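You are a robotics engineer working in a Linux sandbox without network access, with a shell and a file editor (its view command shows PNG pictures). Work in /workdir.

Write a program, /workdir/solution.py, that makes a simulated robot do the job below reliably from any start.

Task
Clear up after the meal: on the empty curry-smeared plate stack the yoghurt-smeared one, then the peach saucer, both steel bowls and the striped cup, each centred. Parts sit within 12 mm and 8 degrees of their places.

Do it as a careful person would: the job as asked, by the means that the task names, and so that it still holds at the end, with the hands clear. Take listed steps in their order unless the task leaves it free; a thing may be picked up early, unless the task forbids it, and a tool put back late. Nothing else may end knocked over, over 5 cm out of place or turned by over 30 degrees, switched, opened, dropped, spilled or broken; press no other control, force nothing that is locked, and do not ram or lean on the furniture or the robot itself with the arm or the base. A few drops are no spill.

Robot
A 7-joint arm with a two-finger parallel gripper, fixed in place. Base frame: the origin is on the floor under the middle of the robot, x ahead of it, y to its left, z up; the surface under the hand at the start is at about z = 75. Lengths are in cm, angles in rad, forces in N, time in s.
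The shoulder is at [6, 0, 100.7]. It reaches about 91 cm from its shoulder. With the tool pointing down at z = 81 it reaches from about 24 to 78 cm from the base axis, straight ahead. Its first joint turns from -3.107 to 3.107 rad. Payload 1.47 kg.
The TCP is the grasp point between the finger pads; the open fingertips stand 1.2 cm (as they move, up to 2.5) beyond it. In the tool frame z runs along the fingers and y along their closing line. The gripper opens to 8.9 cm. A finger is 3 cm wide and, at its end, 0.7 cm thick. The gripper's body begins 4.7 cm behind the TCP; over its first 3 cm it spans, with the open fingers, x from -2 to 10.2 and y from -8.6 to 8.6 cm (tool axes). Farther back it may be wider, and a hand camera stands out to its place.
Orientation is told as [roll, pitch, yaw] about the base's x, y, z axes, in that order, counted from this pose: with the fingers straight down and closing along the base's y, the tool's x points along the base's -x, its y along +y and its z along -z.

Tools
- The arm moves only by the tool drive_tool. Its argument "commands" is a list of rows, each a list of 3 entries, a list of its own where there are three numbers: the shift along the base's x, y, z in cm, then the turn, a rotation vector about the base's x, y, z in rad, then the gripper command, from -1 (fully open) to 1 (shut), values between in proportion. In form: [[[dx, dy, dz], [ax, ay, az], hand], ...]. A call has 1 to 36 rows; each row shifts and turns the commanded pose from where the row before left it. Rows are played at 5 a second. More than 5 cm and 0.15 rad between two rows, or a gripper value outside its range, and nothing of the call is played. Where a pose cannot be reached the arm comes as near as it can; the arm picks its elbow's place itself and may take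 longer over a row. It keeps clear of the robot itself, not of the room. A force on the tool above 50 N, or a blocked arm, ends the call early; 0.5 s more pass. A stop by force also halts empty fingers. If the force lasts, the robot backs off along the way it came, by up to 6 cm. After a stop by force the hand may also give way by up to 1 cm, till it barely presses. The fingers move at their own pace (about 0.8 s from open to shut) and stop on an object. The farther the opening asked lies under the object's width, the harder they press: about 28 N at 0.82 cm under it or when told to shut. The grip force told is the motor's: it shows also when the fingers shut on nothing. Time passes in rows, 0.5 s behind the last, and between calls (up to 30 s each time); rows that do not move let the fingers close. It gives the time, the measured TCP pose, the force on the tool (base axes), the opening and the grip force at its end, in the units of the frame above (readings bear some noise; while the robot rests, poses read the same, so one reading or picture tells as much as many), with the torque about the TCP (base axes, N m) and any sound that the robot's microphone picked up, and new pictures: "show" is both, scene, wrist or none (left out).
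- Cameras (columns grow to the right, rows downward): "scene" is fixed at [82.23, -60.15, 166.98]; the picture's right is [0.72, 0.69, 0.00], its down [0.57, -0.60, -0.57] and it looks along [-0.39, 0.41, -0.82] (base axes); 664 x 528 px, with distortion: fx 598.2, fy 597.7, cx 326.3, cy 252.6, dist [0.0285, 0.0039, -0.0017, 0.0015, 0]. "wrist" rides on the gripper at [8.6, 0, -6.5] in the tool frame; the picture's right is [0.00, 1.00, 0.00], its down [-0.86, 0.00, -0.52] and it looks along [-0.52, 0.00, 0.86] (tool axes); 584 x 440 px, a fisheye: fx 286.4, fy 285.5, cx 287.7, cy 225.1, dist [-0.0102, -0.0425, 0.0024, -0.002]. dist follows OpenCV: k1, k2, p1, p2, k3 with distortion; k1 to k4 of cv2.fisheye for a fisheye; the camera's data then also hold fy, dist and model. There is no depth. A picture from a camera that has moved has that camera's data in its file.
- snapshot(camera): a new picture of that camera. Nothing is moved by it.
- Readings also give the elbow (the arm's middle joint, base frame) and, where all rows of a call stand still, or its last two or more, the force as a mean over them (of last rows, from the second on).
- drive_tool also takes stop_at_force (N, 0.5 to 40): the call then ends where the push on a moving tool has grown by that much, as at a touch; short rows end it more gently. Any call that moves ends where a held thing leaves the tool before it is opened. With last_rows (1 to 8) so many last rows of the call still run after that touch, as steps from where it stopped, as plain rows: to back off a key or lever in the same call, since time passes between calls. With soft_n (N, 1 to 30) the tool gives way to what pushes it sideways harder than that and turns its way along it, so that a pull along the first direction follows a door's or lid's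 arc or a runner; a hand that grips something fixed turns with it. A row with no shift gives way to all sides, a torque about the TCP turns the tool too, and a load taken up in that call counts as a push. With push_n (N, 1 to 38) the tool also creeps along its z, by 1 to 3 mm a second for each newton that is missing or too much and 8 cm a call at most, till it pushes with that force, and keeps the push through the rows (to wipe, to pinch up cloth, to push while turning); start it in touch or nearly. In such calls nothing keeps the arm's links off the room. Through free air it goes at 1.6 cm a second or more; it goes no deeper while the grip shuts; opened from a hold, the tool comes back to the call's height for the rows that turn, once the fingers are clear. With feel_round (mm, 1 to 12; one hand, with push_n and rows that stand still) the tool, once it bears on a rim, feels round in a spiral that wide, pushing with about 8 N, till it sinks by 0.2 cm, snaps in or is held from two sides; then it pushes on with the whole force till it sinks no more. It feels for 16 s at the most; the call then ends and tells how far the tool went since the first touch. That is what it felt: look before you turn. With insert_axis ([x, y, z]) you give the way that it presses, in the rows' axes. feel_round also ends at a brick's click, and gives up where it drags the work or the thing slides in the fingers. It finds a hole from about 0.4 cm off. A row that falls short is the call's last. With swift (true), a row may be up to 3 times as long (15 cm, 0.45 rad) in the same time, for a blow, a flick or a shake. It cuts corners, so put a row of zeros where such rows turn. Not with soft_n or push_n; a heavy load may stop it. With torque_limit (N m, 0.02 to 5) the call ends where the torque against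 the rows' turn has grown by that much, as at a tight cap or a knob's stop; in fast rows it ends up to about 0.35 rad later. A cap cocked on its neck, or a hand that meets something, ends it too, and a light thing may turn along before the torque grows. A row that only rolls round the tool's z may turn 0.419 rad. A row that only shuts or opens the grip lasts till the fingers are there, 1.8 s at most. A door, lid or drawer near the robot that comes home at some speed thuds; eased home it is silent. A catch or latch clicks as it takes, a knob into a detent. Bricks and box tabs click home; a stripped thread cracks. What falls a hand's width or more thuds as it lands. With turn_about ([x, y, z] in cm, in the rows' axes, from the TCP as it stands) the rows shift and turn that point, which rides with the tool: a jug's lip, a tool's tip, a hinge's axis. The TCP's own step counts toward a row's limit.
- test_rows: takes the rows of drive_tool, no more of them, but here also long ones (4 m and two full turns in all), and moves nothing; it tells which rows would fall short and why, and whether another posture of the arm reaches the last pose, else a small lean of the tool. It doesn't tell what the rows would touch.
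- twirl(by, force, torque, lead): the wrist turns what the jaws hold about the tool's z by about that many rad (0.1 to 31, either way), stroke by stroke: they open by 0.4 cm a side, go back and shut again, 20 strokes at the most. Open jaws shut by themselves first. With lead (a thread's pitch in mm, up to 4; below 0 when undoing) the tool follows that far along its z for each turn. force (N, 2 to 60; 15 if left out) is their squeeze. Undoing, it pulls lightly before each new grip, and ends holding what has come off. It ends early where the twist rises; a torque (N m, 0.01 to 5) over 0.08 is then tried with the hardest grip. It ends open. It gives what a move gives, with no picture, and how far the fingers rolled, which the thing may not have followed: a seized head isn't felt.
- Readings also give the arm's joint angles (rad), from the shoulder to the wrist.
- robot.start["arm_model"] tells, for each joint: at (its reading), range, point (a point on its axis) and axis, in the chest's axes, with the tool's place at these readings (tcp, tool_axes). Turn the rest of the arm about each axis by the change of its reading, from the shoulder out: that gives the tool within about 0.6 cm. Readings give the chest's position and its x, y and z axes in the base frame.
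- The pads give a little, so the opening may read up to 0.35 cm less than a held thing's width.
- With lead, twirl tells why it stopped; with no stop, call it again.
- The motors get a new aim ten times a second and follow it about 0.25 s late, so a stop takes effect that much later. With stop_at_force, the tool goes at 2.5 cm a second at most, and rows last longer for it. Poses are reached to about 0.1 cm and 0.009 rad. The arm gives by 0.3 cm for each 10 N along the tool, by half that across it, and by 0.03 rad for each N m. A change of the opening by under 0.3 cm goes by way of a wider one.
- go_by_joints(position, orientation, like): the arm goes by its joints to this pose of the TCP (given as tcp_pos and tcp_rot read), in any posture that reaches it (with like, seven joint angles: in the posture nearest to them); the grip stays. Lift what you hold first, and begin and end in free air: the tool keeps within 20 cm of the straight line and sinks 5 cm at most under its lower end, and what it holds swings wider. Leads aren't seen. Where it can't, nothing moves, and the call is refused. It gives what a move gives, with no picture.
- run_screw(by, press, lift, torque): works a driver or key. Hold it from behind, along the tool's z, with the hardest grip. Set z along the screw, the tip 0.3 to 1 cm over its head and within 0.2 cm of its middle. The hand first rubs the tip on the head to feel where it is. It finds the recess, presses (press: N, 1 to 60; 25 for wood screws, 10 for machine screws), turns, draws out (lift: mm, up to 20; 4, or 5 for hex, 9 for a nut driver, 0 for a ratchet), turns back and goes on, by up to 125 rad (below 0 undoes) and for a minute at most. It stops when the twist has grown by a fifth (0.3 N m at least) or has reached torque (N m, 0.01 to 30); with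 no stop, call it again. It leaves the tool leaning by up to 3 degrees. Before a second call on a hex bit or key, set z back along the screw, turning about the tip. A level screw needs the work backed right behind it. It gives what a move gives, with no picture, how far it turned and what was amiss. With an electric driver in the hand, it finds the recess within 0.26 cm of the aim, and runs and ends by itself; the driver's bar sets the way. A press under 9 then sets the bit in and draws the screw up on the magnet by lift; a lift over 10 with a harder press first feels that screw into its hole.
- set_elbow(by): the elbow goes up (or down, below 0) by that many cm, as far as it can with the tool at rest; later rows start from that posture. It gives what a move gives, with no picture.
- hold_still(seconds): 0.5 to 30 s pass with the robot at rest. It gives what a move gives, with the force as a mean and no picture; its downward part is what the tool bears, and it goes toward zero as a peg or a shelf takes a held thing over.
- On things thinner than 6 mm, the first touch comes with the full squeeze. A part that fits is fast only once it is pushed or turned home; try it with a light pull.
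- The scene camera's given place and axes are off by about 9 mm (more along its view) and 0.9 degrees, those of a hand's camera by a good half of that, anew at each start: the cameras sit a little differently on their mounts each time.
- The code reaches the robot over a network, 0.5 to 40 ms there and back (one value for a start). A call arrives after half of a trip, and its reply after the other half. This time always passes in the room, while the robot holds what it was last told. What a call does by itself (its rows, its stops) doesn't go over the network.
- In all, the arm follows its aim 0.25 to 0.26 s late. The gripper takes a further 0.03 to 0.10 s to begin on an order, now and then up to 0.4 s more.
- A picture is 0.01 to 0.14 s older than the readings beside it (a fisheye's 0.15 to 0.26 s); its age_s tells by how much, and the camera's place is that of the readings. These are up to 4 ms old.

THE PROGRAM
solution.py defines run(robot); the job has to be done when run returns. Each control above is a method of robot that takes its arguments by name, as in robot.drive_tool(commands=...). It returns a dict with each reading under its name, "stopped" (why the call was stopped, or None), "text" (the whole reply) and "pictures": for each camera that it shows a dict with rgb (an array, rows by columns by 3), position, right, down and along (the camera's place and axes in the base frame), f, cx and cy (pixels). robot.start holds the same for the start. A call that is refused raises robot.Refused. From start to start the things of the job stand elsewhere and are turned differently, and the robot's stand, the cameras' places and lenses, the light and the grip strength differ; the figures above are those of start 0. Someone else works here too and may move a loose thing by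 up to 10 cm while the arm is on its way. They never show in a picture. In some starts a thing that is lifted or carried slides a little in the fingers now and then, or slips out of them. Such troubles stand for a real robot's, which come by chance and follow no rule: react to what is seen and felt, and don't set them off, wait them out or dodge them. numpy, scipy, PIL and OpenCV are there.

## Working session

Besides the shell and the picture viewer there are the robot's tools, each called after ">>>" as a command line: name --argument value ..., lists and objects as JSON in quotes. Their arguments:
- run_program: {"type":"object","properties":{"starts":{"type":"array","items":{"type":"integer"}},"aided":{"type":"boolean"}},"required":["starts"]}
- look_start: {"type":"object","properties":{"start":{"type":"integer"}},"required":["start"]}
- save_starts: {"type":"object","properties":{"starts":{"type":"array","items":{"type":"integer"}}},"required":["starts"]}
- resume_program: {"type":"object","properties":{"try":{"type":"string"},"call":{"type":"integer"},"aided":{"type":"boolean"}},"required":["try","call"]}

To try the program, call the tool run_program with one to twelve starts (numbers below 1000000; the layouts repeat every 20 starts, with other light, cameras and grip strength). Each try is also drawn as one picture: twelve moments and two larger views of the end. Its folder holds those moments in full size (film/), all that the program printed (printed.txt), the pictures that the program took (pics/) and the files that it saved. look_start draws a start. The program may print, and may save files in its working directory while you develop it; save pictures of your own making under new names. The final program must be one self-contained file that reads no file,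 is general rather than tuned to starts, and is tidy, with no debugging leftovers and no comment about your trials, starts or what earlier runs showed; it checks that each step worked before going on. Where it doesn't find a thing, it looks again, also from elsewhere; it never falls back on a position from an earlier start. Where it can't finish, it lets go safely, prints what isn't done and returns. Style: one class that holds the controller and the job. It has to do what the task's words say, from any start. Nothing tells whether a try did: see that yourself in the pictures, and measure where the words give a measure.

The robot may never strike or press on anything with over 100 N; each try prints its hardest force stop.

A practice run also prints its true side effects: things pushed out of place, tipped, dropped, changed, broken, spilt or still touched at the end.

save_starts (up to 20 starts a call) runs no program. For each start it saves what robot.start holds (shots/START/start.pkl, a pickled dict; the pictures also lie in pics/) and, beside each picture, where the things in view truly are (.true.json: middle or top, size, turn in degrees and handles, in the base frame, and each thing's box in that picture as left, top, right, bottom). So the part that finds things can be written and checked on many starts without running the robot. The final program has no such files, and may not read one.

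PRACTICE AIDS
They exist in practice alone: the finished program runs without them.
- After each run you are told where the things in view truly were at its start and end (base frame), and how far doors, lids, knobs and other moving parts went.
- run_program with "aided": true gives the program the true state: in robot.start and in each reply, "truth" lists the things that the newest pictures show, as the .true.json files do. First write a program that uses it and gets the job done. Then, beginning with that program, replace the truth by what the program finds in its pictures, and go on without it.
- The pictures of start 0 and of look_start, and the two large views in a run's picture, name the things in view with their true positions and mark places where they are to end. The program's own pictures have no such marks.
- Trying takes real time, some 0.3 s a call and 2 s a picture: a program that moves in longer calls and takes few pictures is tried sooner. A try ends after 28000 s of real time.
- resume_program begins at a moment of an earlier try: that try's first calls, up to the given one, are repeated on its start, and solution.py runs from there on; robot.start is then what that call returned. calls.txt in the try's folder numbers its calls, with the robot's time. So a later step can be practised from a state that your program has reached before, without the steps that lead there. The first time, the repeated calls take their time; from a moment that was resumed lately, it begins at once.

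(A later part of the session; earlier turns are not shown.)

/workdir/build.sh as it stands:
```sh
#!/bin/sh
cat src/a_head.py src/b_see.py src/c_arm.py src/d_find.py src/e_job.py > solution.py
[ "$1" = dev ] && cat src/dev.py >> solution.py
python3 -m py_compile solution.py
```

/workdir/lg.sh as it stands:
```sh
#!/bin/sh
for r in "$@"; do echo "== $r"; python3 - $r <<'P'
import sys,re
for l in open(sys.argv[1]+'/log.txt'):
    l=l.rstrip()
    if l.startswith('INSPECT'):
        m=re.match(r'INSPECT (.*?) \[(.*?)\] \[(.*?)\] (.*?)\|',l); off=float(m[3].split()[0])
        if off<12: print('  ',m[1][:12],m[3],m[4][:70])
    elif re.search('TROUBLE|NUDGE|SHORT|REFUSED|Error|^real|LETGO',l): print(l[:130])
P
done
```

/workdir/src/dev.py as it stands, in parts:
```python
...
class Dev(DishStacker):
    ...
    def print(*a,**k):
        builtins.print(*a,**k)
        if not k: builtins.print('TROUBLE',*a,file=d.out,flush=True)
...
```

```bash
cd /workdir; sh lg.sh runs/028_start* | grep -v LETGO; grep -n -B16 -A32 "didn't meet" runs/028_start202/log.txt | cut -c1-220
```

```text
== runs/028_start200
   yoghurt plat 0.17 1.54 err [-0.12 -0.03  0.05] tilt 1.5/2 
   peach saucer 0.47 2.74 err [-0.18 -0.15 -0.01] tilt 2.7/2 
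   first steel  0.76 1.01 err [ 0.03  0.01 -0.12] tilt 1.0/2 
NUDGE first steel bowl [0.45 0.37]
   first steel  0.65 1.25 err [-0.14  0.02  0.02] tilt 1.2/2 
   second steel 0.57 9.2  err [-0.08 -0.06  0.02] tilt 9.2/11 
NUDGE second steel bowl [0.24 0.11]
   second steel 0.62 3.57 err [-0.24  0.03  0.  ] tilt 3.6/2 
   striped cup 0.55 2.04 err [-0.14 -0.03 -0.17] tilt 2.0/2 handle [-92.89]/-94.0 
TROUBLE All dishes are stacked on the curry plate.
real 608.8753430843353 MB 349
== runs/028_start201
   yoghurt plat 0.14 0.98 err [-0.16 -0.13 -0.06] tilt 1.0/0 
   peach saucer 0.28 0.4  err [-0.12 -0.11 -0.09] tilt 0.4/0 
   first steel  0.31 0.46 err [-0.11  0.01  0.12] tilt 0.5/0 
   second steel 0.67 8.21 err [-0.22 -0.18  0.28] tilt 8.2/13 
NUDGE second steel bowl [0.1  0.22]
   second steel  0.85 10.56 err [-0.06 -0.19  0.23] tilt 10.6/12 
NUDGE second steel bowl [-0.25 -0.1 ]
   second steel 0.58 3.79 err [-0.12 -0.07  0.18] tilt 3.8/0 
   striped cup 0.4  1.74 err [-0.12 -0.08  0.03] tilt 1.7/0 handle [-77.76]/-79.0 
TROUBLE All dishes are stacked on the curry plate.
real 829.261253118515 MB 341
== runs/028_start202
TROUBLE yoghurt plate: the yoghurt plate didn't meet the stack at its height
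   yoghurt plat 0.12 2.32 err [-0.16 -0.04 -0.  ] tilt 2.3/2 
NUDGE peach saucer [2.6 1.5]
   peach saucer 0.29 1.45 err [-0.03 -0.14  0.02] tilt 1.4/1 
   first steel  0.25 0.73 err [-0.02 -0.03  0.  ] tilt 0.7/1 
   second steel  0.71 11.36 err [-0.11  0.01  0.07] tilt 11.4/12 
NUDGE second steel bowl [0.13 0.06]
   second steel 0.61 2.36 err [-0.08 -0.12  0.07] tilt 2.4/1 
   striped cup 0.27 0.84 err [-0.02 -0.21  0.03] tilt 0.8/1 handle [-38.97 -32.97]/-40.0 
TROUBLE All dishes are stacked on the curry plate.
real 639.803338766098 MB 359
== runs/028_start218
   yoghurt plat 0.27 2.28 err [ 0.38 -0.07  0.15] tilt 2.3/2 
NUDGE peach saucer [ 4.76 -2.75]
   peach saucer 0.5  0.66 err [ 0.08 -0.04 -0.05] tilt 0.7/0 
   first steel  0.51 1.97 err [ 0.13 -0.02 -0.04] tilt 2.0/0 
   second steel 0.92 1.14 err [0.23 0.08 0.32] tilt 1.1/6 
NUDGE second steel bowl [-0.48 -0.19]
   second steel 0.9  3.85 err [ 0.08 -0.18 -0.16] tilt 3.9/0 
NUDGE second steel bowl [0.43 0.62]
   second steel 0.45 3.64 err [ 0.08 -0.29  0.1 ] tilt 3.6/0 
   striped cup 0.51 3.03 err [ 0.13 -0.33 -0.1 ] tilt 3.0/0 handle [-39.1]/-39.0 
TROUBLE All dishes are stacked on the curry plate.
real 630.6408479213715 MB 342
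== runs/028_start219
   yoghurt plat 0.23 0.27 err [-0.08 -0.   -0.14] tilt 0.3/0 
   peach saucer 0.35 0.62 err [-0.09 -0.14 -0.21] tilt 0.6/0 
   first steel  0.77 1.29 err [-0.13 -0.1  -0.  ] tilt 1.3/0 
NUDGE first steel bowl [0.18 0.53]
   first steel  0.74 1.12 err [-0.02 -0.06 -0.06] tilt 1.1/0 
   second steel 0.61 1.77 err [-0.16 -0.03 -0.02] tilt 1.8/3 
   striped cup 0.49 1.42 err [-0.05 -0.02 -0.26] tilt 1.4/0 handle [-93.18]/-95.0 
TROUBLE All dishes are stacked on the curry plate.
real 586.5867202281952 MB 350
== runs/028_start223
   yoghurt plat 0.11 2.74 err [-0.13 -0.02 -0.03] tilt 2.7/2 
   peach saucer 0.26 1.68 err [ 0.12 -0.06  0.08] tilt 1.7/1 
   first steel  0.42 1.8  err [ 0.01 -0.08  0.03] tilt 1.8/1 
   second steel 0.33 2.53 err [-0.12 -0.12  0.08] tilt 2.5/4 
   striped cup 1.05 3.46 err [ 0.05 -0.22 -0.17] tilt 3.5/1 handle [87.07 93.07]/80.0 
   striped cup 0.51 0.93 err [-0.09 -0.06 -0.04] tilt 0.9/1 handle [80.89 86.9 ]/80.0 
TROUBLE All dishes are stacked on the curry plate.
real 881.2291462421417 MB 339
47-  find 13 yoghurt plate q0.95 s0.95 seen0.88 d [ 0.08  0.02 -0.1 ]
48-  HOVER 0.08 err [-0.05  0.09 -0.02] tilt 0.0/0
49-   . drive t 66.3 dt 1.8 [23.38 25.55 78.08] 1.01 [1.0, 0.1, 2.6] q [ 1.44  0.34  0.02  2.39 -0.75  1.24 -1.9 ]   
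50-   . drive t 68.5 dt 2.2 [23.37 25.66 80.31] 0.77 [0.3, -1.0, -1.3] q [ 1.49  0.41  0.03  2.31 -0.76  1.44 -1.88]   
51-  HAND 14 [-0.05  0.05 -0.  ] 1.4 err [-0.09 -0.09  0.13] tilt 1.3/1
52-   . drive t 75.7 dt 7.2 [23.47 44.37 84.29] 0.37 [0.4, 0.7, -1.2] q [ 1.55  0.79  0.01  1.51 -0.72  1.76 -2.16]   
53-  HAND 15 [-1.21  2.47  1.36] 14.9 err [-0.64  1.51  0.63] tilt 16.0/16
54-  find 15 curry plate q0.79 s0.80 seen0.57 d [-0.03  0.14 -0.11]
55-   . drive t 77.3 dt 1.6 [22.73 43.63 84.29] 0.41 [0.1, 1.1, -0.6] q [ 1.6   0.87 -0.01  1.45 -0.75  1.87 -2.15]   
56-  HAND 16 [-1.07  3.68  1.57] 23.9 err [-0.7   1.39  0.6 ] tilt 16.9/17
57-  find 16 curry plate q0.51 s0.55 seen0.82 d [ 0.07  0.1  -0.18]
58-   . drive t 78.9 dt 1.6 [22.68 43.73 84.24] 0.44 [0.3, 0.9, -1.9] q [ 1.64  0.99 -0.04  1.34 -0.79  2.   -2.18]   
59-  HAND 17 [-1.07  3.68  1.57] 23.9 err [-0.35  1.1   1.81] tilt 8.2/18
60-  find 17 curry plate q0.75 s0.76 seen0.68 d [ 0.02  0.15 -0.12]
61-   . drive t 79.9 dt 1.0 [22.72 43.95 84.28] 0.44 [-0.4, 0.3, -1.5] q [ 1.64  1.   -0.04  1.32 -0.79  2.   -2.18]   
62-   . drive t 81.0 dt 1.1 [22.6  43.9  84.02] 0.44 [-0.2, 1.4, -0.8] q [ 1.64  1.   -0.04  1.33 -0.8   2.   -2.18]  stopped in row 3: the force on the tool changed by as much as was asked; the com 
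63:TROUBLE yoghurt plate: the yoghurt plate didn't meet the stack at its height
64-   . drive t 82.2 dt 1.2 [22.67 43.75 84.89] 0.44 [0.4, -0.4, -1.9] q [ 1.64  0.98 -0.04  1.34 -0.8   2.   -2.18]   
65-  HAND 19 [-1.07  3.68  1.57] 23.9 err [-0.16  0.92  2.38] tilt 8.1/22
66-   . drive t 84.1 dt 1.9 [22.68 43.78 85.87] 0.49 [0.3, -0.1, -2.5] q [ 1.64  0.96 -0.04  1.35 -0.8   2.01 -2.19]   
67-  HAND 20 [-1.07  3.68  1.57] 23.9 err [0.06 0.76 2.86] tilt 8.1/25
68-   . drive t 86.7 dt 2.6 [22.68 43.86 84.21] 0.37 [-0.3, -0.1, -2.0] q [ 1.64  1.   -0.03  1.32 -0.8   2.   -2.18]  stopped in row 6: the force on the tool changed by as much as was asked; the com 
69-   . drive t 88.2 dt 1.5 [22.65 43.89 84.2 ] 1.99 [-1.0, 1.1, -0.8] q [ 1.64  1.   -0.03  1.32 -0.8   2.   -2.18]   
70-   . drive t 89.9 dt 1.7 [20.92 45.68 84.63] 1.99 [0.4, 0.3, 0.0] q [ 1.67  1.06 -0.03  1.2  -0.8   2.07 -2.21]   
71-   . drive t 93.5 dt 3.6 [20.86 45.76 91.81] 1.99 [-0.4, -0.6, 0.4] q [ 1.67  0.93 -0.03  1.23 -0.83  2.14 -2.29]   
72-   . drive t 96.4 dt 2.9 [26.73 45.58 93.32] 1.99 [0.3, 0.3, -0.6] q [ 1.59  0.89 -0.05  1.28 -0.91  2.07 -2.35]   
73-   . go_by t 98.1 dt 1.7 [23.97 47.8  93.85] 1.99 [0.5, 0.1, -0.3] q [ 1.32  0.62  0.06  1.27 -0.33  1.79 -2.69] dq 0.06  
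74-   . go_by t 101.2 dt 3.1 [28.62 45.94 94.66] 1.99 [-0.1, -0.2, -0.1] q [ 1.19  0.48  0.04  1.44 -0.23  1.62 -0.8 ] dq 0.01  
75-   . go_by t 104.0 dt 2.8 [33.23 43.54 95.8 ] 1.99 [0.0, 0.4, 0.8] q [ 1.07  0.34 -0.01  1.6  -0.12  1.43  1.1 ] dq 0.01  
76-  find 22 curry plate NONE
77-   . go_by t 105.3 dt 1.3 [31.07 41.9  93.06] 1.99 [0.8, 0.2, -0.8] q [ 1.08  0.27  0.01  1.77 -0.12  1.32  1.14] dq 0.01  
78-   . go_by t 109.7 dt 4.4 [28.84 41.88 93.03] 1.99 [0.4, 0.5, 0.1] q [ 1.03  0.24  0.11  1.82 -0.14  1.31 -1.95] dq 0.11  
79-  find 24 yoghurt plate q0.72 s0.72 seen0.93 d [-0.18 -0.18  0.11]
80-INSPECT yoghurt plate [29.8  37.75 78.23] [0.12 2.32] err [-0.16 -0.04 -0.  ] tilt 2.3/2 | base err [-0.   -0.05 -0.02] tilt 0.0/0
81-   . go_by t 112.0 dt 2.3 [38.7  49.6  91.87] 1.99 [0.1, 0.0, 1.1] q [ 1.    0.3   0.03  1.87 -0.2   0.75 -0.94] dq 0.03  
82-   . go_by t 115.5 dt 3.5 [44.62 49.47 92.2 ] 1.99 [0.8, -0.1, -0.4] q [ 0.91  0.59 -0.03  1.35  0.09  1.21  1.37] dq 0.03  
83-  find 26 peach saucer q0.90 s0.90 seen1.00 d [0.09 0.11 0.09]
84-INSPECT peach saucer [42.87 50.75 76.95] [18.48  0.  ] err [ 0.07 -0.05 -0.  ] tilt 0.0/0 | base err [-0.16 -0.04 -0.  ] tilt 2.3/2
85-  GRIP 180 1 cost 6084 
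86-NUDGE peach saucer [2.6 1.5]
87-   . drive t 119.0 dt 3.5 [44.63 49.46 92.2 ] 0.4 [0.6, 0.4, 0.0] q [ 0.91  0.59 -0.03  1.35  0.09  1.21  1.37]   
88-   . go_by t 120.0 dt 1.0 [42.83 50.76 84.96] 0.4 [0.2, 0.1, -1.0] q [ 0.94  0.65  0.    1.47 -0.    1.02  1.47] dq 0.00  
89-  find 27 peach saucer q0.92 s0.92 seen0.83 d [-0.31 -0.08 -0.16]
90-  HOVER 0.33 err [ 0.07 -0.05 -0.  ] tilt 0.0/0
91-   . drive t 123.1 dt 3.1 [42.83 50.78 79.09] 0.4 [-1.1, -0.2, 0.2] q [ 0.94  0.73  0.    1.51 -0.    0.9   1.47]   
92-   . drive t 125.3 dt 2.2 [42.73 50.78 77.96] 0.4 [-0.8, -0.4, 0.7] q [ 0.94  0.75  0.    1.51 -0.    0.88  1.47]  stopped in row 9: the force on the tool changed by as much as was asked; the com 
93-   . drive t 130.9 dt 5.6 [45.25 52.25 77.93] 0.01 [-1.5, -0.4, 6.9] q [0.93 0.84 0.   1.35 0.   0.94 1.45]   
94-   . drive t 132.0 dt 1.1 [45.31 52.18 78.01] 1.19 [-1.1, 0.3, 3.7] q [0.93 0.84 0.   1.35 0.   0.95 1.45]   
95-   . drive t 134.2 dt 2.2 [45.17 52.17 84.78] 1.19 [0.6, 0.3, -0.2] q [ 0.93  0.75 -0.    1.3   0.    1.09  1.45]   
```

```bash
cd /workdir && sh build.sh && cp -r src bak/src_028 && cp solution.py bak/solution_028.py && tail -5 solution.py
```

```text
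        print(f"Not stacked: {', '.join(ORDER[rank:])}.")


def run(robot):
    DishStacker(robot).run()
```

>>> run_program --starts '[304,305,306,307,308,309]'

```text
start 304: the program ran to its end; ended at 345 s after 194 calls; force stops 0; side effects: none; picture: runs/029_start304/film.png
truly, at the start (base frame, cm): curry plate middle [29.6, 33.3, 76.4], turned -50.0 degrees; yoghurt plate middle [29.6, 14.5, 76.4], turned -15.0 degrees; peach saucer middle [42.7, 45.4, 76.1], turned -99.0 degrees; steel bowl middle [27.2, -27.3, 76.5], turned -93.0 degrees; steel bowl middle [64.3, -8.2, 76.5], turned -93.0 degrees; striped cup middle [28.6, -2.9, 78.4], turned -91.0 degrees; jug lid middle [48.2, 24.8, 97.0], turned 28.0 degrees; water jug middle [46.0, 23.6, 85.9], turned 28.0 degrees; holder cap middle [25.5, 46.6, 76.4], turned -49.0 degrees; toothpick holder middle [27.9, 48.9, 76.4], turned -46.0 degrees; jug lid middle [55.1, 8.0, 99.7], turned 2.0 degrees; water jug middle [52.9, 7.9, 86.9], turned 2.0 degrees; pizza box inner wall middle [37.5, 58.1, 75.1], turned to -0.0 degrees (shut 90.0, open 0.0); pizza box wall top middle [37.5, 61.0, 75.1], turned to -0.0 degrees (shut 90.0, open 0.0)
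truly, at the end (base frame, cm): curry plate middle [29.7, 33.2, 76.4], turned -50.0 degrees; yoghurt plate middle [29.6, 33.1, 77.1], turned -13.0 degrees; peach saucer middle [29.4, 33.5, 77.3], turned -98.0 degrees; steel bowl middle [29.5, 32.8, 78.9], turned -43.0 degrees; steel bowl middle [29.5, 32.8, 78.2], turned 118.0 degrees; striped cup middle [30.3, 32.0, 81.2], turned -64.0 degrees; jug lid middle [48.2, 24.8, 97.0], turned 28.0 degrees; holder cap middle [25.5, 46.6, 76.4], turned -49.0 degrees; toothpick holder middle [27.9, 48.9, 76.4], turned -46.0 degrees; water jug middle [46.0, 23.6, 85.9], turned 28.0 degrees; pizza box inner wall middle [37.5, 58.1, 75.1], turned to -0.0 degrees (shut 90.0, open 0.0); pizza box wall top middle [37.5, 61.0, 75.1], turned to -0.0 degrees (shut 90.0, open 0.0); pizza box left front ear middle [25.7, 64.1, 75.1], turned to -0.0 degrees (shut 90.0, open 0.0); pizza box front wall middle [37.5, 64.0, 75.1], turned to -0.0 degrees (shut 90.0, open 0.0); jug lid middle [55.1, 8.0, 99.7], turned 2.0 degrees; water jug middle [52.9, 7.9, 86.9], turned 2.0 degrees
truly, parts that move: pizza box inner wall turns from 90 (shut) to 0 (open) degrees: -0 at the start, -0 to -0 on the way, -0 at the end; pizza box wall top turns from 90 (shut) to 0 (open) degrees: -0 at the start, -0 to -0 on the way, -0 at the end; pizza box left front ear turns from 90 (shut) to 0 (open) degrees: -0 at the start, -0 to -0 on the way, -0 at the end; pizza box front wall turns from 90 (shut) to 0 (open) degrees: -0 at the start, -0 to -0 on the way, -0 at the end; pizza box right front ear turns from 90 (shut) to 0 (open) degrees: -0 at the start, -0 to -0 on the way, -0 at the end; pizza box left side turns from 90 (shut) to 0 (open) degrees: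 0 at the start, 0 to 0 on the way, 0 at the end
All dishes are stacked on the curry plate.

start 305: the program ran to its end; ended at 319 s after 186 calls; force stops 0; side effects: none; picture: runs/029_start305/film.png
truly, at the start (base frame, cm): curry plate middle [65.7, 2.6, 76.4], turned -95.0 degrees; yoghurt plate middle [52.4, -10.6, 76.4], turned -60.0 degrees; peach saucer middle [86.4, 0.4, 76.1], turned -139.0 degrees; steel bowl middle [21.7, -37.8, 76.5], turned -135.0 degrees; steel bowl middle [57.9, -48.3, 76.5], turned -132.0 degrees; striped cup middle [39.6, -21.8, 78.4], turned -125.0 degrees; holder cap middle [72.1, 14.9, 76.4], turned -94.0 degrees; toothpick holder middle [75.5, 14.9, 76.4], turned -91.0 degrees
truly, at the end (base frame, cm): curry plate middle [65.8, 2.5, 76.4], turned -95.0 degrees; yoghurt plate middle [65.9, 2.4, 77.1], turned -61.0 degrees; peach saucer middle [65.7, 2.7, 77.3], turned -156.0 degrees; steel bowl middle [65.3, 2.1, 79.0], turned -102.0 degrees; steel bowl middle [65.3, 2.1, 78.2], turned 107.0 degrees; striped cup middle [65.4, 1.1, 81.3], turned -93.0 degrees; jug lid middle [72.8, -16.6, 97.0], turned -17.0 degrees; water jug middle [70.4, -15.9, 85.9], turned -17.0 degrees; holder cap middle [72.1, 14.9, 76.4], turned -94.0 degrees; toothpick holder middle [75.5, 14.9, 76.4], turned -91.0 degrees; jug lid middle [65.8, -33.3, 99.7], turned -43.0 degrees; water jug middle [64.2, -31.8, 86.9], turned -43.0 degrees; pizza box inner wall middle [88.8, 14.5, 75.1], turned to -0.0 degrees (shut 90.0, open 0.0); pizza box wall top middle [90.9, 16.6, 75.1], turned to -0.0 degrees (shut 90.0, open 0.0); chicken scrap middle [95.3, -15.0, 76.5], turned -162.0 degrees; pizza box front wall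 middle [93.0, 18.7, 75.1], turned to -0.0 degrees (shut 90.0, open 0.0)
truly, parts that move: pizza box inner wall turns from 90 (shut) to 0 (open) degrees: -0 at the start, -0 to -0 on the way, -0 at the end; pizza box left front ear turns from 90 (shut) to 0 (open) degrees: -0 at the start, -0 to -0 on the way, -0 at the end; pizza box wall top turns from 90 (shut) to 0 (open) degrees: -0 at the start, -0 to -0 on the way, -0 at the end; pizza box front wall turns from 90 (shut) to 0 (open) degrees: -0 at the start, -0 to -0 on the way, -0 at the end; pizza box right front ear turns from 90 (shut) to 0 (open) degrees: -0 at the start, -0 to -0 on the way, -0 at the end; pizza box left side turns from 90 (shut) to 0 (open) degrees: 0 at the start, 0 to 0 on the way, 0 at the end
All dishes are stacked on the curry plate.

start 306: the program ran to its end; ended at 400 s after 235 calls; force stops 0; side effects: none; picture: runs/029_start306/film.png
truly, at the start (base frame, cm): curry plate middle [51.5, -4.4, 76.4], turned -95.0 degrees; yoghurt plate middle [38.3, -17.7, 76.4], turned -60.0 degrees; peach saucer middle [70.2, -6.7, 76.1], turned -128.0 degrees; steel bowl middle [8.6, -45.8, 76.5], turned -137.0 degrees; steel bowl middle [47.2, -60.2, 76.5], turned 29.0 degrees; striped cup middle [25.5, -28.9, 78.4], turned -125.0 degrees; holder cap middle [58.0, 7.9, 76.4], turned -94.0 degrees; toothpick holder middle [61.4, 7.8, 76.4], turned -91.0 degrees; pizza box left front ear middle [70.5, 20.1, 75.1], turned to -0.0 degrees (shut 90.0, open 0.0); pizza box inner wall middle [74.7, 7.5, 75.1], turned to -0.0 degrees (shut 90.0, open 0.0); pizza box wall top middle [76.7, 9.6, 75.1], turned to -0.0 degrees (shut 90.0, open 0.0)
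truly, at the end (base frame, cm): curry plate middle [51.6, -4.6, 76.4], turned -95.0 degrees; yoghurt plate middle [51.6, -4.5, 77.1], turned -59.0 degrees; peach saucer middle [51.6, -4.2, 77.2], turned -127.0 degrees; steel bowl middle [51.6, -4.3, 79.0], turned -92.0 degrees; steel bowl middle [51.6, -4.3, 78.2], turned -106.0 degrees; striped cup middle [52.0, -5.7, 81.3], turned -88.0 degrees; jug lid middle [58.7, -23.7, 97.0], turned -17.0 degrees; water jug middle [56.3, -22.9, 85.9], turned -17.0 degrees; holder cap middle [58.0, 7.9, 76.4], turned -94.0 degrees; toothpick holder middle [61.4, 7.8, 76.4], turned -91.0 degrees; jug lid middle [51.7, -40.4, 99.7], turned -43.0 degrees; pizza box inner wall middle [74.7, 7.5, 75.1], turned to -0.0 degrees (shut 90.0, open 0.0); water jug middle [50.1, -38.8, 86.9], turned -43.0 degrees; pizza box wall top middle [76.7, 9.6, 75.1], turned to -0.0 degrees (shut 90.0, open 0.0); chicken scrap middle [81.2, -22.0, 76.5], turned -162.0 degrees; pizza box front wall middle [78.8, 11.7, 75.1], turned to -0.0 degrees (shut 90.0, open 0.0)
truly, parts that move: pizza box left front ear turns from 90 (shut) to 0 (open) degrees: -0 at the start, -0 to -0 on the way, -0 at the end; pizza box inner wall turns from 90 (shut) to 0 (open) degrees: -0 at the start, -0 to -0 on the way, -0 at the end; pizza box wall top turns from 90 (shut) to 0 (open) degrees: -0 at the start, -0 to -0 on the way, -0 at the end; pizza box front wall turns from 90 (shut) to 0 (open) degrees: -0 at the start, -0 to -0 on the way, -0 at the end; pizza box right front ear turns from 90 (shut) to 0 (open) degrees: -0 at the start, -0 to -0 on the way, -0 at the end; pizza box left side turns from 90 (shut) to 0 (open) degrees: 0 at the start, 0 to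 0 on the way, 0 at the end; pizza box right side turns from 90 (shut) to 0 (open) degrees: 0 at the start, 0 to 0 on the way, 0 at the end
striped cup: the striped cup has slid in the fingers
All dishes are stacked on the curry plate.

start 307: the program ran to its end; ended at 375 s after 213 calls; force stops 0; side effects: none; picture: runs/029_start307/film.png
truly, at the start (base frame, cm): curry plate middle [29.6, 38.3, 76.4], turned -50.0 degrees; yoghurt plate middle [29.6, 19.5, 76.4], turned -15.0 degrees; peach saucer middle [44.0, 50.6, 76.1], turned -93.0 degrees; steel bowl middle [29.1, -24.4, 76.5], turned -97.0 degrees; steel bowl middle [54.6, -2.8, 76.5], turned -88.0 degrees; striped cup middle [28.4, 2.5, 78.4], turned -84.0 degrees; jug lid middle [48.2, 29.8, 97.0], turned 28.0 degrees; water jug middle [46.0, 28.6, 85.9], turned 28.0 degrees; jug lid middle [55.1, 13.0, 99.7], turned 2.0 degrees; water jug middle [52.9, 12.9, 86.9], turned 2.0 degrees; holder cap middle [25.5, 51.6, 76.4], turned -49.0 degrees; toothpick holder middle [27.9, 53.9, 76.4], turned -46.0 degrees; chicken scrap middle [63.0, 46.8, 76.5], turned -117.0 degrees; chicken scrap middle [65.1, 44.1, 76.7], turned -70.0 degrees; chicken bone middle [64.5, 46.1, 76.6], turned -142.0 degrees; chicken scrap middle [67.2, 45.5, 76.5], turned -105.0 degrees
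truly, at the end (base frame, cm): curry plate middle [29.7, 38.2, 76.4], turned -50.0 degrees; yoghurt plate middle [29.8, 38.1, 77.1], turned -14.0 degrees; peach saucer middle [29.5, 38.5, 77.3], turned -107.0 degrees; steel bowl middle [29.9, 38.2, 79.0], turned -68.0 degrees; steel bowl middle [29.9, 38.2, 78.2], turned 167.0 degrees; striped cup middle [30.7, 37.4, 81.3], turned -39.0 degrees; jug lid middle [48.2, 29.8, 97.0], turned 28.0 degrees; water jug middle [46.0, 28.6, 85.9], turned 28.0 degrees; holder cap middle [25.5, 51.6, 76.4], turned -49.0 degrees; toothpick holder middle [27.9, 53.9, 76.4], turned -46.0 degrees; jug lid middle [55.1, 13.0, 99.7], turned 2.0 degrees; water jug middle [52.9, 12.9, 86.9], turned 2.0 degrees; pizza box inner wall middle [37.5, 63.1, 75.1], turned to -0.0 degrees (shut 90.0, open 0.0); pizza box wall top middle [37.5, 66.0, 75.1], turned to -0.0 degrees (shut 90.0, open 0.0); chicken scrap middle [63.0, 46.8, 76.5], turned -117.0 degrees; pizza box left front ear middle [25.7, 69.1, 75.1], turned to -0.0 degrees (shut 90.0, open 0.0)
truly, parts that move: pizza box inner wall turns from 90 (shut) to 0 (open) degrees: -0 at the start, -0 to -0 on the way, -0 at the end; pizza box wall top turns from 90 (shut) to 0 (open) degrees: -0 at the start, -0 to -0 on the way, -0 at the end; pizza box left front ear turns from 90 (shut) to 0 (open) degrees: -0 at the start, -0 to -0 on the way, -0 at the end; pizza box front wall turns from 90 (shut) to 0 (open) degrees: -0 at the start, -0 to -0 on the way, -0 at the end; pizza box right front ear turns from 90 (shut) to 0 (open) degrees: -0 at the start, -0 to -0 on the way, -0 at the end; pizza box left side turns from 90 (shut) to 0 (open) degrees: 0 at the start, 0 to 0 on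 the way, 0 at the end
All dishes are stacked on the curry plate.

start 308: the program ran to its end; ended at 524 s after 322 calls; force stops 0; side effects: none; picture: runs/029_start308/film.png
truly, at the start (base frame, cm): curry plate middle [29.6, 33.3, 76.4], turned -50.0 degrees; yoghurt plate middle [29.6, 14.5, 76.4], turned -15.0 degrees; peach saucer middle [45.0, 46.4, 76.1], turned -79.0 degrees; steel bowl middle [28.9, -30.7, 76.5], turned -107.0 degrees; steel bowl middle [66.6, -8.3, 76.5], turned -103.0 degrees; striped cup middle [28.4, -2.4, 78.4], turned -80.0 degrees; jug lid middle [48.2, 24.8, 97.0], turned 28.0 degrees; holder cap middle [25.5, 46.6, 76.4], turned -49.0 degrees; toothpick holder middle [27.9, 48.9, 76.4], turned -46.0 degrees; water jug middle [46.0, 23.6, 85.9], turned 28.0 degrees; pizza box inner wall middle [37.5, 58.1, 75.1], turned to -0.0 degrees (shut 90.0, open 0.0); pizza box left front ear middle [25.7, 64.1, 75.1], turned to -0.0 degrees (shut 90.0, open 0.0); pizza box wall top middle [37.5, 61.0, 75.1], turned to -0.0 degrees (shut 90.0, open 0.0); pizza box front wall middle [37.5, 64.0, 75.1], turned to -0.0 degrees (shut 90.0, open 0.0); jug lid middle [55.1, 8.0, 99.7], turned 2.0 degrees
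truly, at the end (base frame, cm): curry plate middle [29.7, 33.2, 76.4], turned -50.0 degrees; yoghurt plate middle [29.8, 33.0, 77.1], turned -12.0 degrees; peach saucer middle [29.7, 33.4, 77.2], turned -57.0 degrees; steel bowl middle [30.2, 33.5, 79.0], turned -63.0 degrees; steel bowl middle [30.2, 33.4, 78.2], turned 117.0 degrees; striped cup middle [30.7, 31.9, 81.2], turned -57.0 degrees; jug lid middle [48.2, 24.8, 97.0], turned 28.0 degrees; holder cap middle [25.5, 46.6, 76.4], turned -49.0 degrees; toothpick holder middle [27.9, 48.9, 76.4], turned -46.0 degrees; water jug middle [46.0, 23.6, 85.9], turned 28.0 degrees; pizza box inner wall middle [37.5, 58.1, 75.1], turned to -0.0 degrees (shut 90.0, open 0.0); pizza box wall top middle [37.5, 61.0, 75.1], turned to -0.0 degrees (shut 90.0, open 0.0); pizza box left front ear middle [25.7, 64.1, 75.1], turned to -0.0 degrees (shut 90.0, open 0.0); pizza box front wall middle [37.5, 64.0, 75.1], turned to -0.0 degrees (shut 90.0, open 0.0); jug lid middle [55.1, 8.0, 99.7], turned 2.0 degrees; water jug middle [52.9, 7.9, 86.9], turned 2.0 degrees
truly, parts that move: pizza box inner wall turns from 90 (shut) to 0 (open) degrees: -0 at the start, -0 to -0 on the way, -0 at the end; pizza box left front ear turns from 90 (shut) to 0 (open) degrees: -0 at the start, -0 to -0 on the way, -0 at the end; pizza box wall top turns from 90 (shut) to 0 (open) degrees: -0 at the start, -0 to -0 on the way, -0 at the end; pizza box front wall turns from 90 (shut) to 0 (open) degrees: -0 at the start, -0 to -0 on the way, -0 at the end; pizza box right front ear turns from 90 (shut) to 0 (open) degrees: -0 at the start, -0 to -0 on the way, -0 at the end; pizza box left side turns from 90 (shut) to 0 (open) degrees: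 0 at the start, 0 to 0 on the way, 0 at the end; pizza box right side turns from 90 (shut) to 0 (open) degrees: 0 at the start, 0 to 0 on the way, 0 at the end
peach saucer: stopped in row 14: the held thing left the tool; the commanded pose is now the measured one
peach saucer: the peach saucer has been moved
first steel bowl: the first steel bowl has been moved
striped cup: the striped cup has slid in the fingers
All dishes are stacked on the curry plate.

start 309: the program ran to its end; ended at 388 s after 222 calls; force stops 0; side effects: none; picture: runs/029_start309/film.png
truly, at the start (base frame, cm): curry plate middle [29.6, 38.3, 76.4], turned -50.0 degrees; yoghurt plate middle [29.6, 19.5, 76.4], turned -15.0 degrees; peach saucer middle [46.9, 51.1, 76.1], turned -90.0 degrees; steel bowl middle [27.5, -22.8, 76.5], turned -80.0 degrees; steel bowl middle [61.4, -2.7, 76.5], turned -92.0 degrees; striped cup middle [28.4, 2.6, 78.4], turned -80.0 degrees; jug lid middle [48.2, 29.8, 97.0], turned 28.0 degrees; jug lid middle [55.1, 13.0, 99.7], turned 2.0 degrees; water jug middle [46.0, 28.6, 85.9], turned 28.0 degrees; water jug middle [52.9, 12.9, 86.9], turned 2.0 degrees; paper scrap middle [32.5, -4.7, 75.1], its own corners [[32.8, -1.4, 75.0], [29.2, -5.5, 75.0], [32.3, -8.1, 75.0], [35.8, -3.9, 75.0]], 100% lying open; newspaper sheet middle [40.3, -11.1, 75.1], its own corners [[40.1, 1.8, 75.1], [27.6, -8.8, 75.2], [40.5, -24.0, 75.0], [53.0, -13.4, 75.3]], 100% lying open
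truly, at the end (base frame, cm): curry plate middle [29.6, 38.3, 76.4], turned -50.0 degrees; yoghurt plate middle [29.6, 38.2, 77.1], turned -14.0 degrees; peach saucer middle [29.4, 38.7, 77.2], turned -85.0 degrees; steel bowl middle [29.3, 38.4, 78.9], turned -30.0 degrees; steel bowl middle [29.3, 38.3, 78.2], turned 105.0 degrees; striped cup middle [30.7, 37.0, 81.1], turned -35.0 degrees; jug lid middle [48.2, 29.8, 97.0], turned 28.0 degrees; water jug middle [46.0, 28.6, 85.9], turned 28.0 degrees; holder cap middle [25.5, 51.6, 76.4], turned -49.0 degrees; toothpick holder middle [27.9, 53.9, 76.4], turned -46.0 degrees; jug lid middle [55.1, 13.0, 99.7], turned 2.0 degrees; water jug middle [52.9, 12.9, 86.9], turned 2.0 degrees; pizza box inner wall middle [37.5, 63.1, 75.1], turned to -0.0 degrees (shut 90.0, open 0.0); pizza box wall top middle [37.5, 66.0, 75.1], turned to -0.0 degrees (shut 90.0, open 0.0); chicken scrap middle [63.0, 46.8, 76.5], turned -117.0 degrees; pizza box left front ear middle [25.7, 69.1, 75.1], turned to -0.0 degrees (shut 90.0, open 0.0)
truly, parts that move: pizza box inner wall turns from 90 (shut) to 0 (open) degrees: -0 at the start, -0 to -0 on the way, -0 at the end; pizza box wall top turns from 90 (shut) to 0 (open) degrees: -0 at the start, -0 to -0 on the way, -0 at the end; pizza box left front ear turns from 90 (shut) to 0 (open) degrees: -0 at the start, -0 to -0 on the way, -0 at the end; pizza box front wall turns from 90 (shut) to 0 (open) degrees: -0 at the start, -0 to -0 on the way, -0 at the end; pizza box left side turns from 90 (shut) to 0 (open) degrees: 0 at the start, 0 to 0 on the way, 0 at the end; pizza box right front ear turns from 90 (shut) to 0 (open) degrees: -0 at the start, -0 to -0 on the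 way, -0 at the end
peach saucer: the peach saucer has been moved
All dishes are stacked on the curry plate.
```

```bash
cd /workdir; ls runs/029_start308; cat > chk.py <<'E'
import sys,numpy as np
# rows: start cx cy | yog | saucer | bowl | bowl | cup x y yaw
for l in sys.stdin:
    a=l.split()
    if not a: continue
    v=np.array(a[1:],float); p=v[:12].reshape(6,2); y=np.radians(v[12]); p[5]-=1.35*np.array([np.cos(y),np.sin(y)])
    print(a[0],'to base',np.linalg.norm(p[1:]-p[0],axis=1).round(2),'to under',np.linalg.norm(np.diff(p,axis=0),axis=1).round(2))
E
python3 chk.py <<'E'
304 29.7 33.2 29.6 33.1 29.4 33.5 29.5 32.8 29.5 32.8 30.3 32.0 -64
305 65.8 2.5 65.9 2.4 65.7 2.7 65.3 2.1 65.3 2.1 65.4 1.1 -93
306 51.6 -4.6 51.6 -4.5 51.6 -4.2 51.6 -4.3 51.6 -4.3 52.0 -5.7 -88
307 29.7 38.2 29.8 38.1 29.5 38.5 29.9 38.2 29.9 38.2 30.7 37.4 -39
308 29.7 33.2 29.8 33.0 29.7 33.4 30.2 33.4 30.2 33.5 30.7 31.9 -57
309 29.6 38.3 29.6 38.2 29.4 38.7 29.3 38.3 29.3 38.4 30.7 37.0 -35
E
```

```text
calls.txt
film
film.png
pics
printed.txt
solution.py
304 to base [0.14 0.42 0.45 0.45 0.02] to under [0.14 0.45 0.71 0.   0.46]
305 to base [0.14 0.22 0.64 0.64 0.33] to under [0.14 0.36 0.72 0.   0.39]
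306 to base [0.1  0.4  0.3  0.3  0.43] to under [0.1  0.3  0.1  0.   0.36]
307 to base [0.14 0.36 0.2  0.2  0.07] to under [0.14 0.5  0.5  0.   0.25]
308 to base [0.22 0.2  0.54 0.58 0.31] to under [0.22 0.41 0.5  0.1  0.52]
309 to base [0.1  0.45 0.3  0.32 0.53] to under [0.1  0.54 0.41 0.1  0.69]
```

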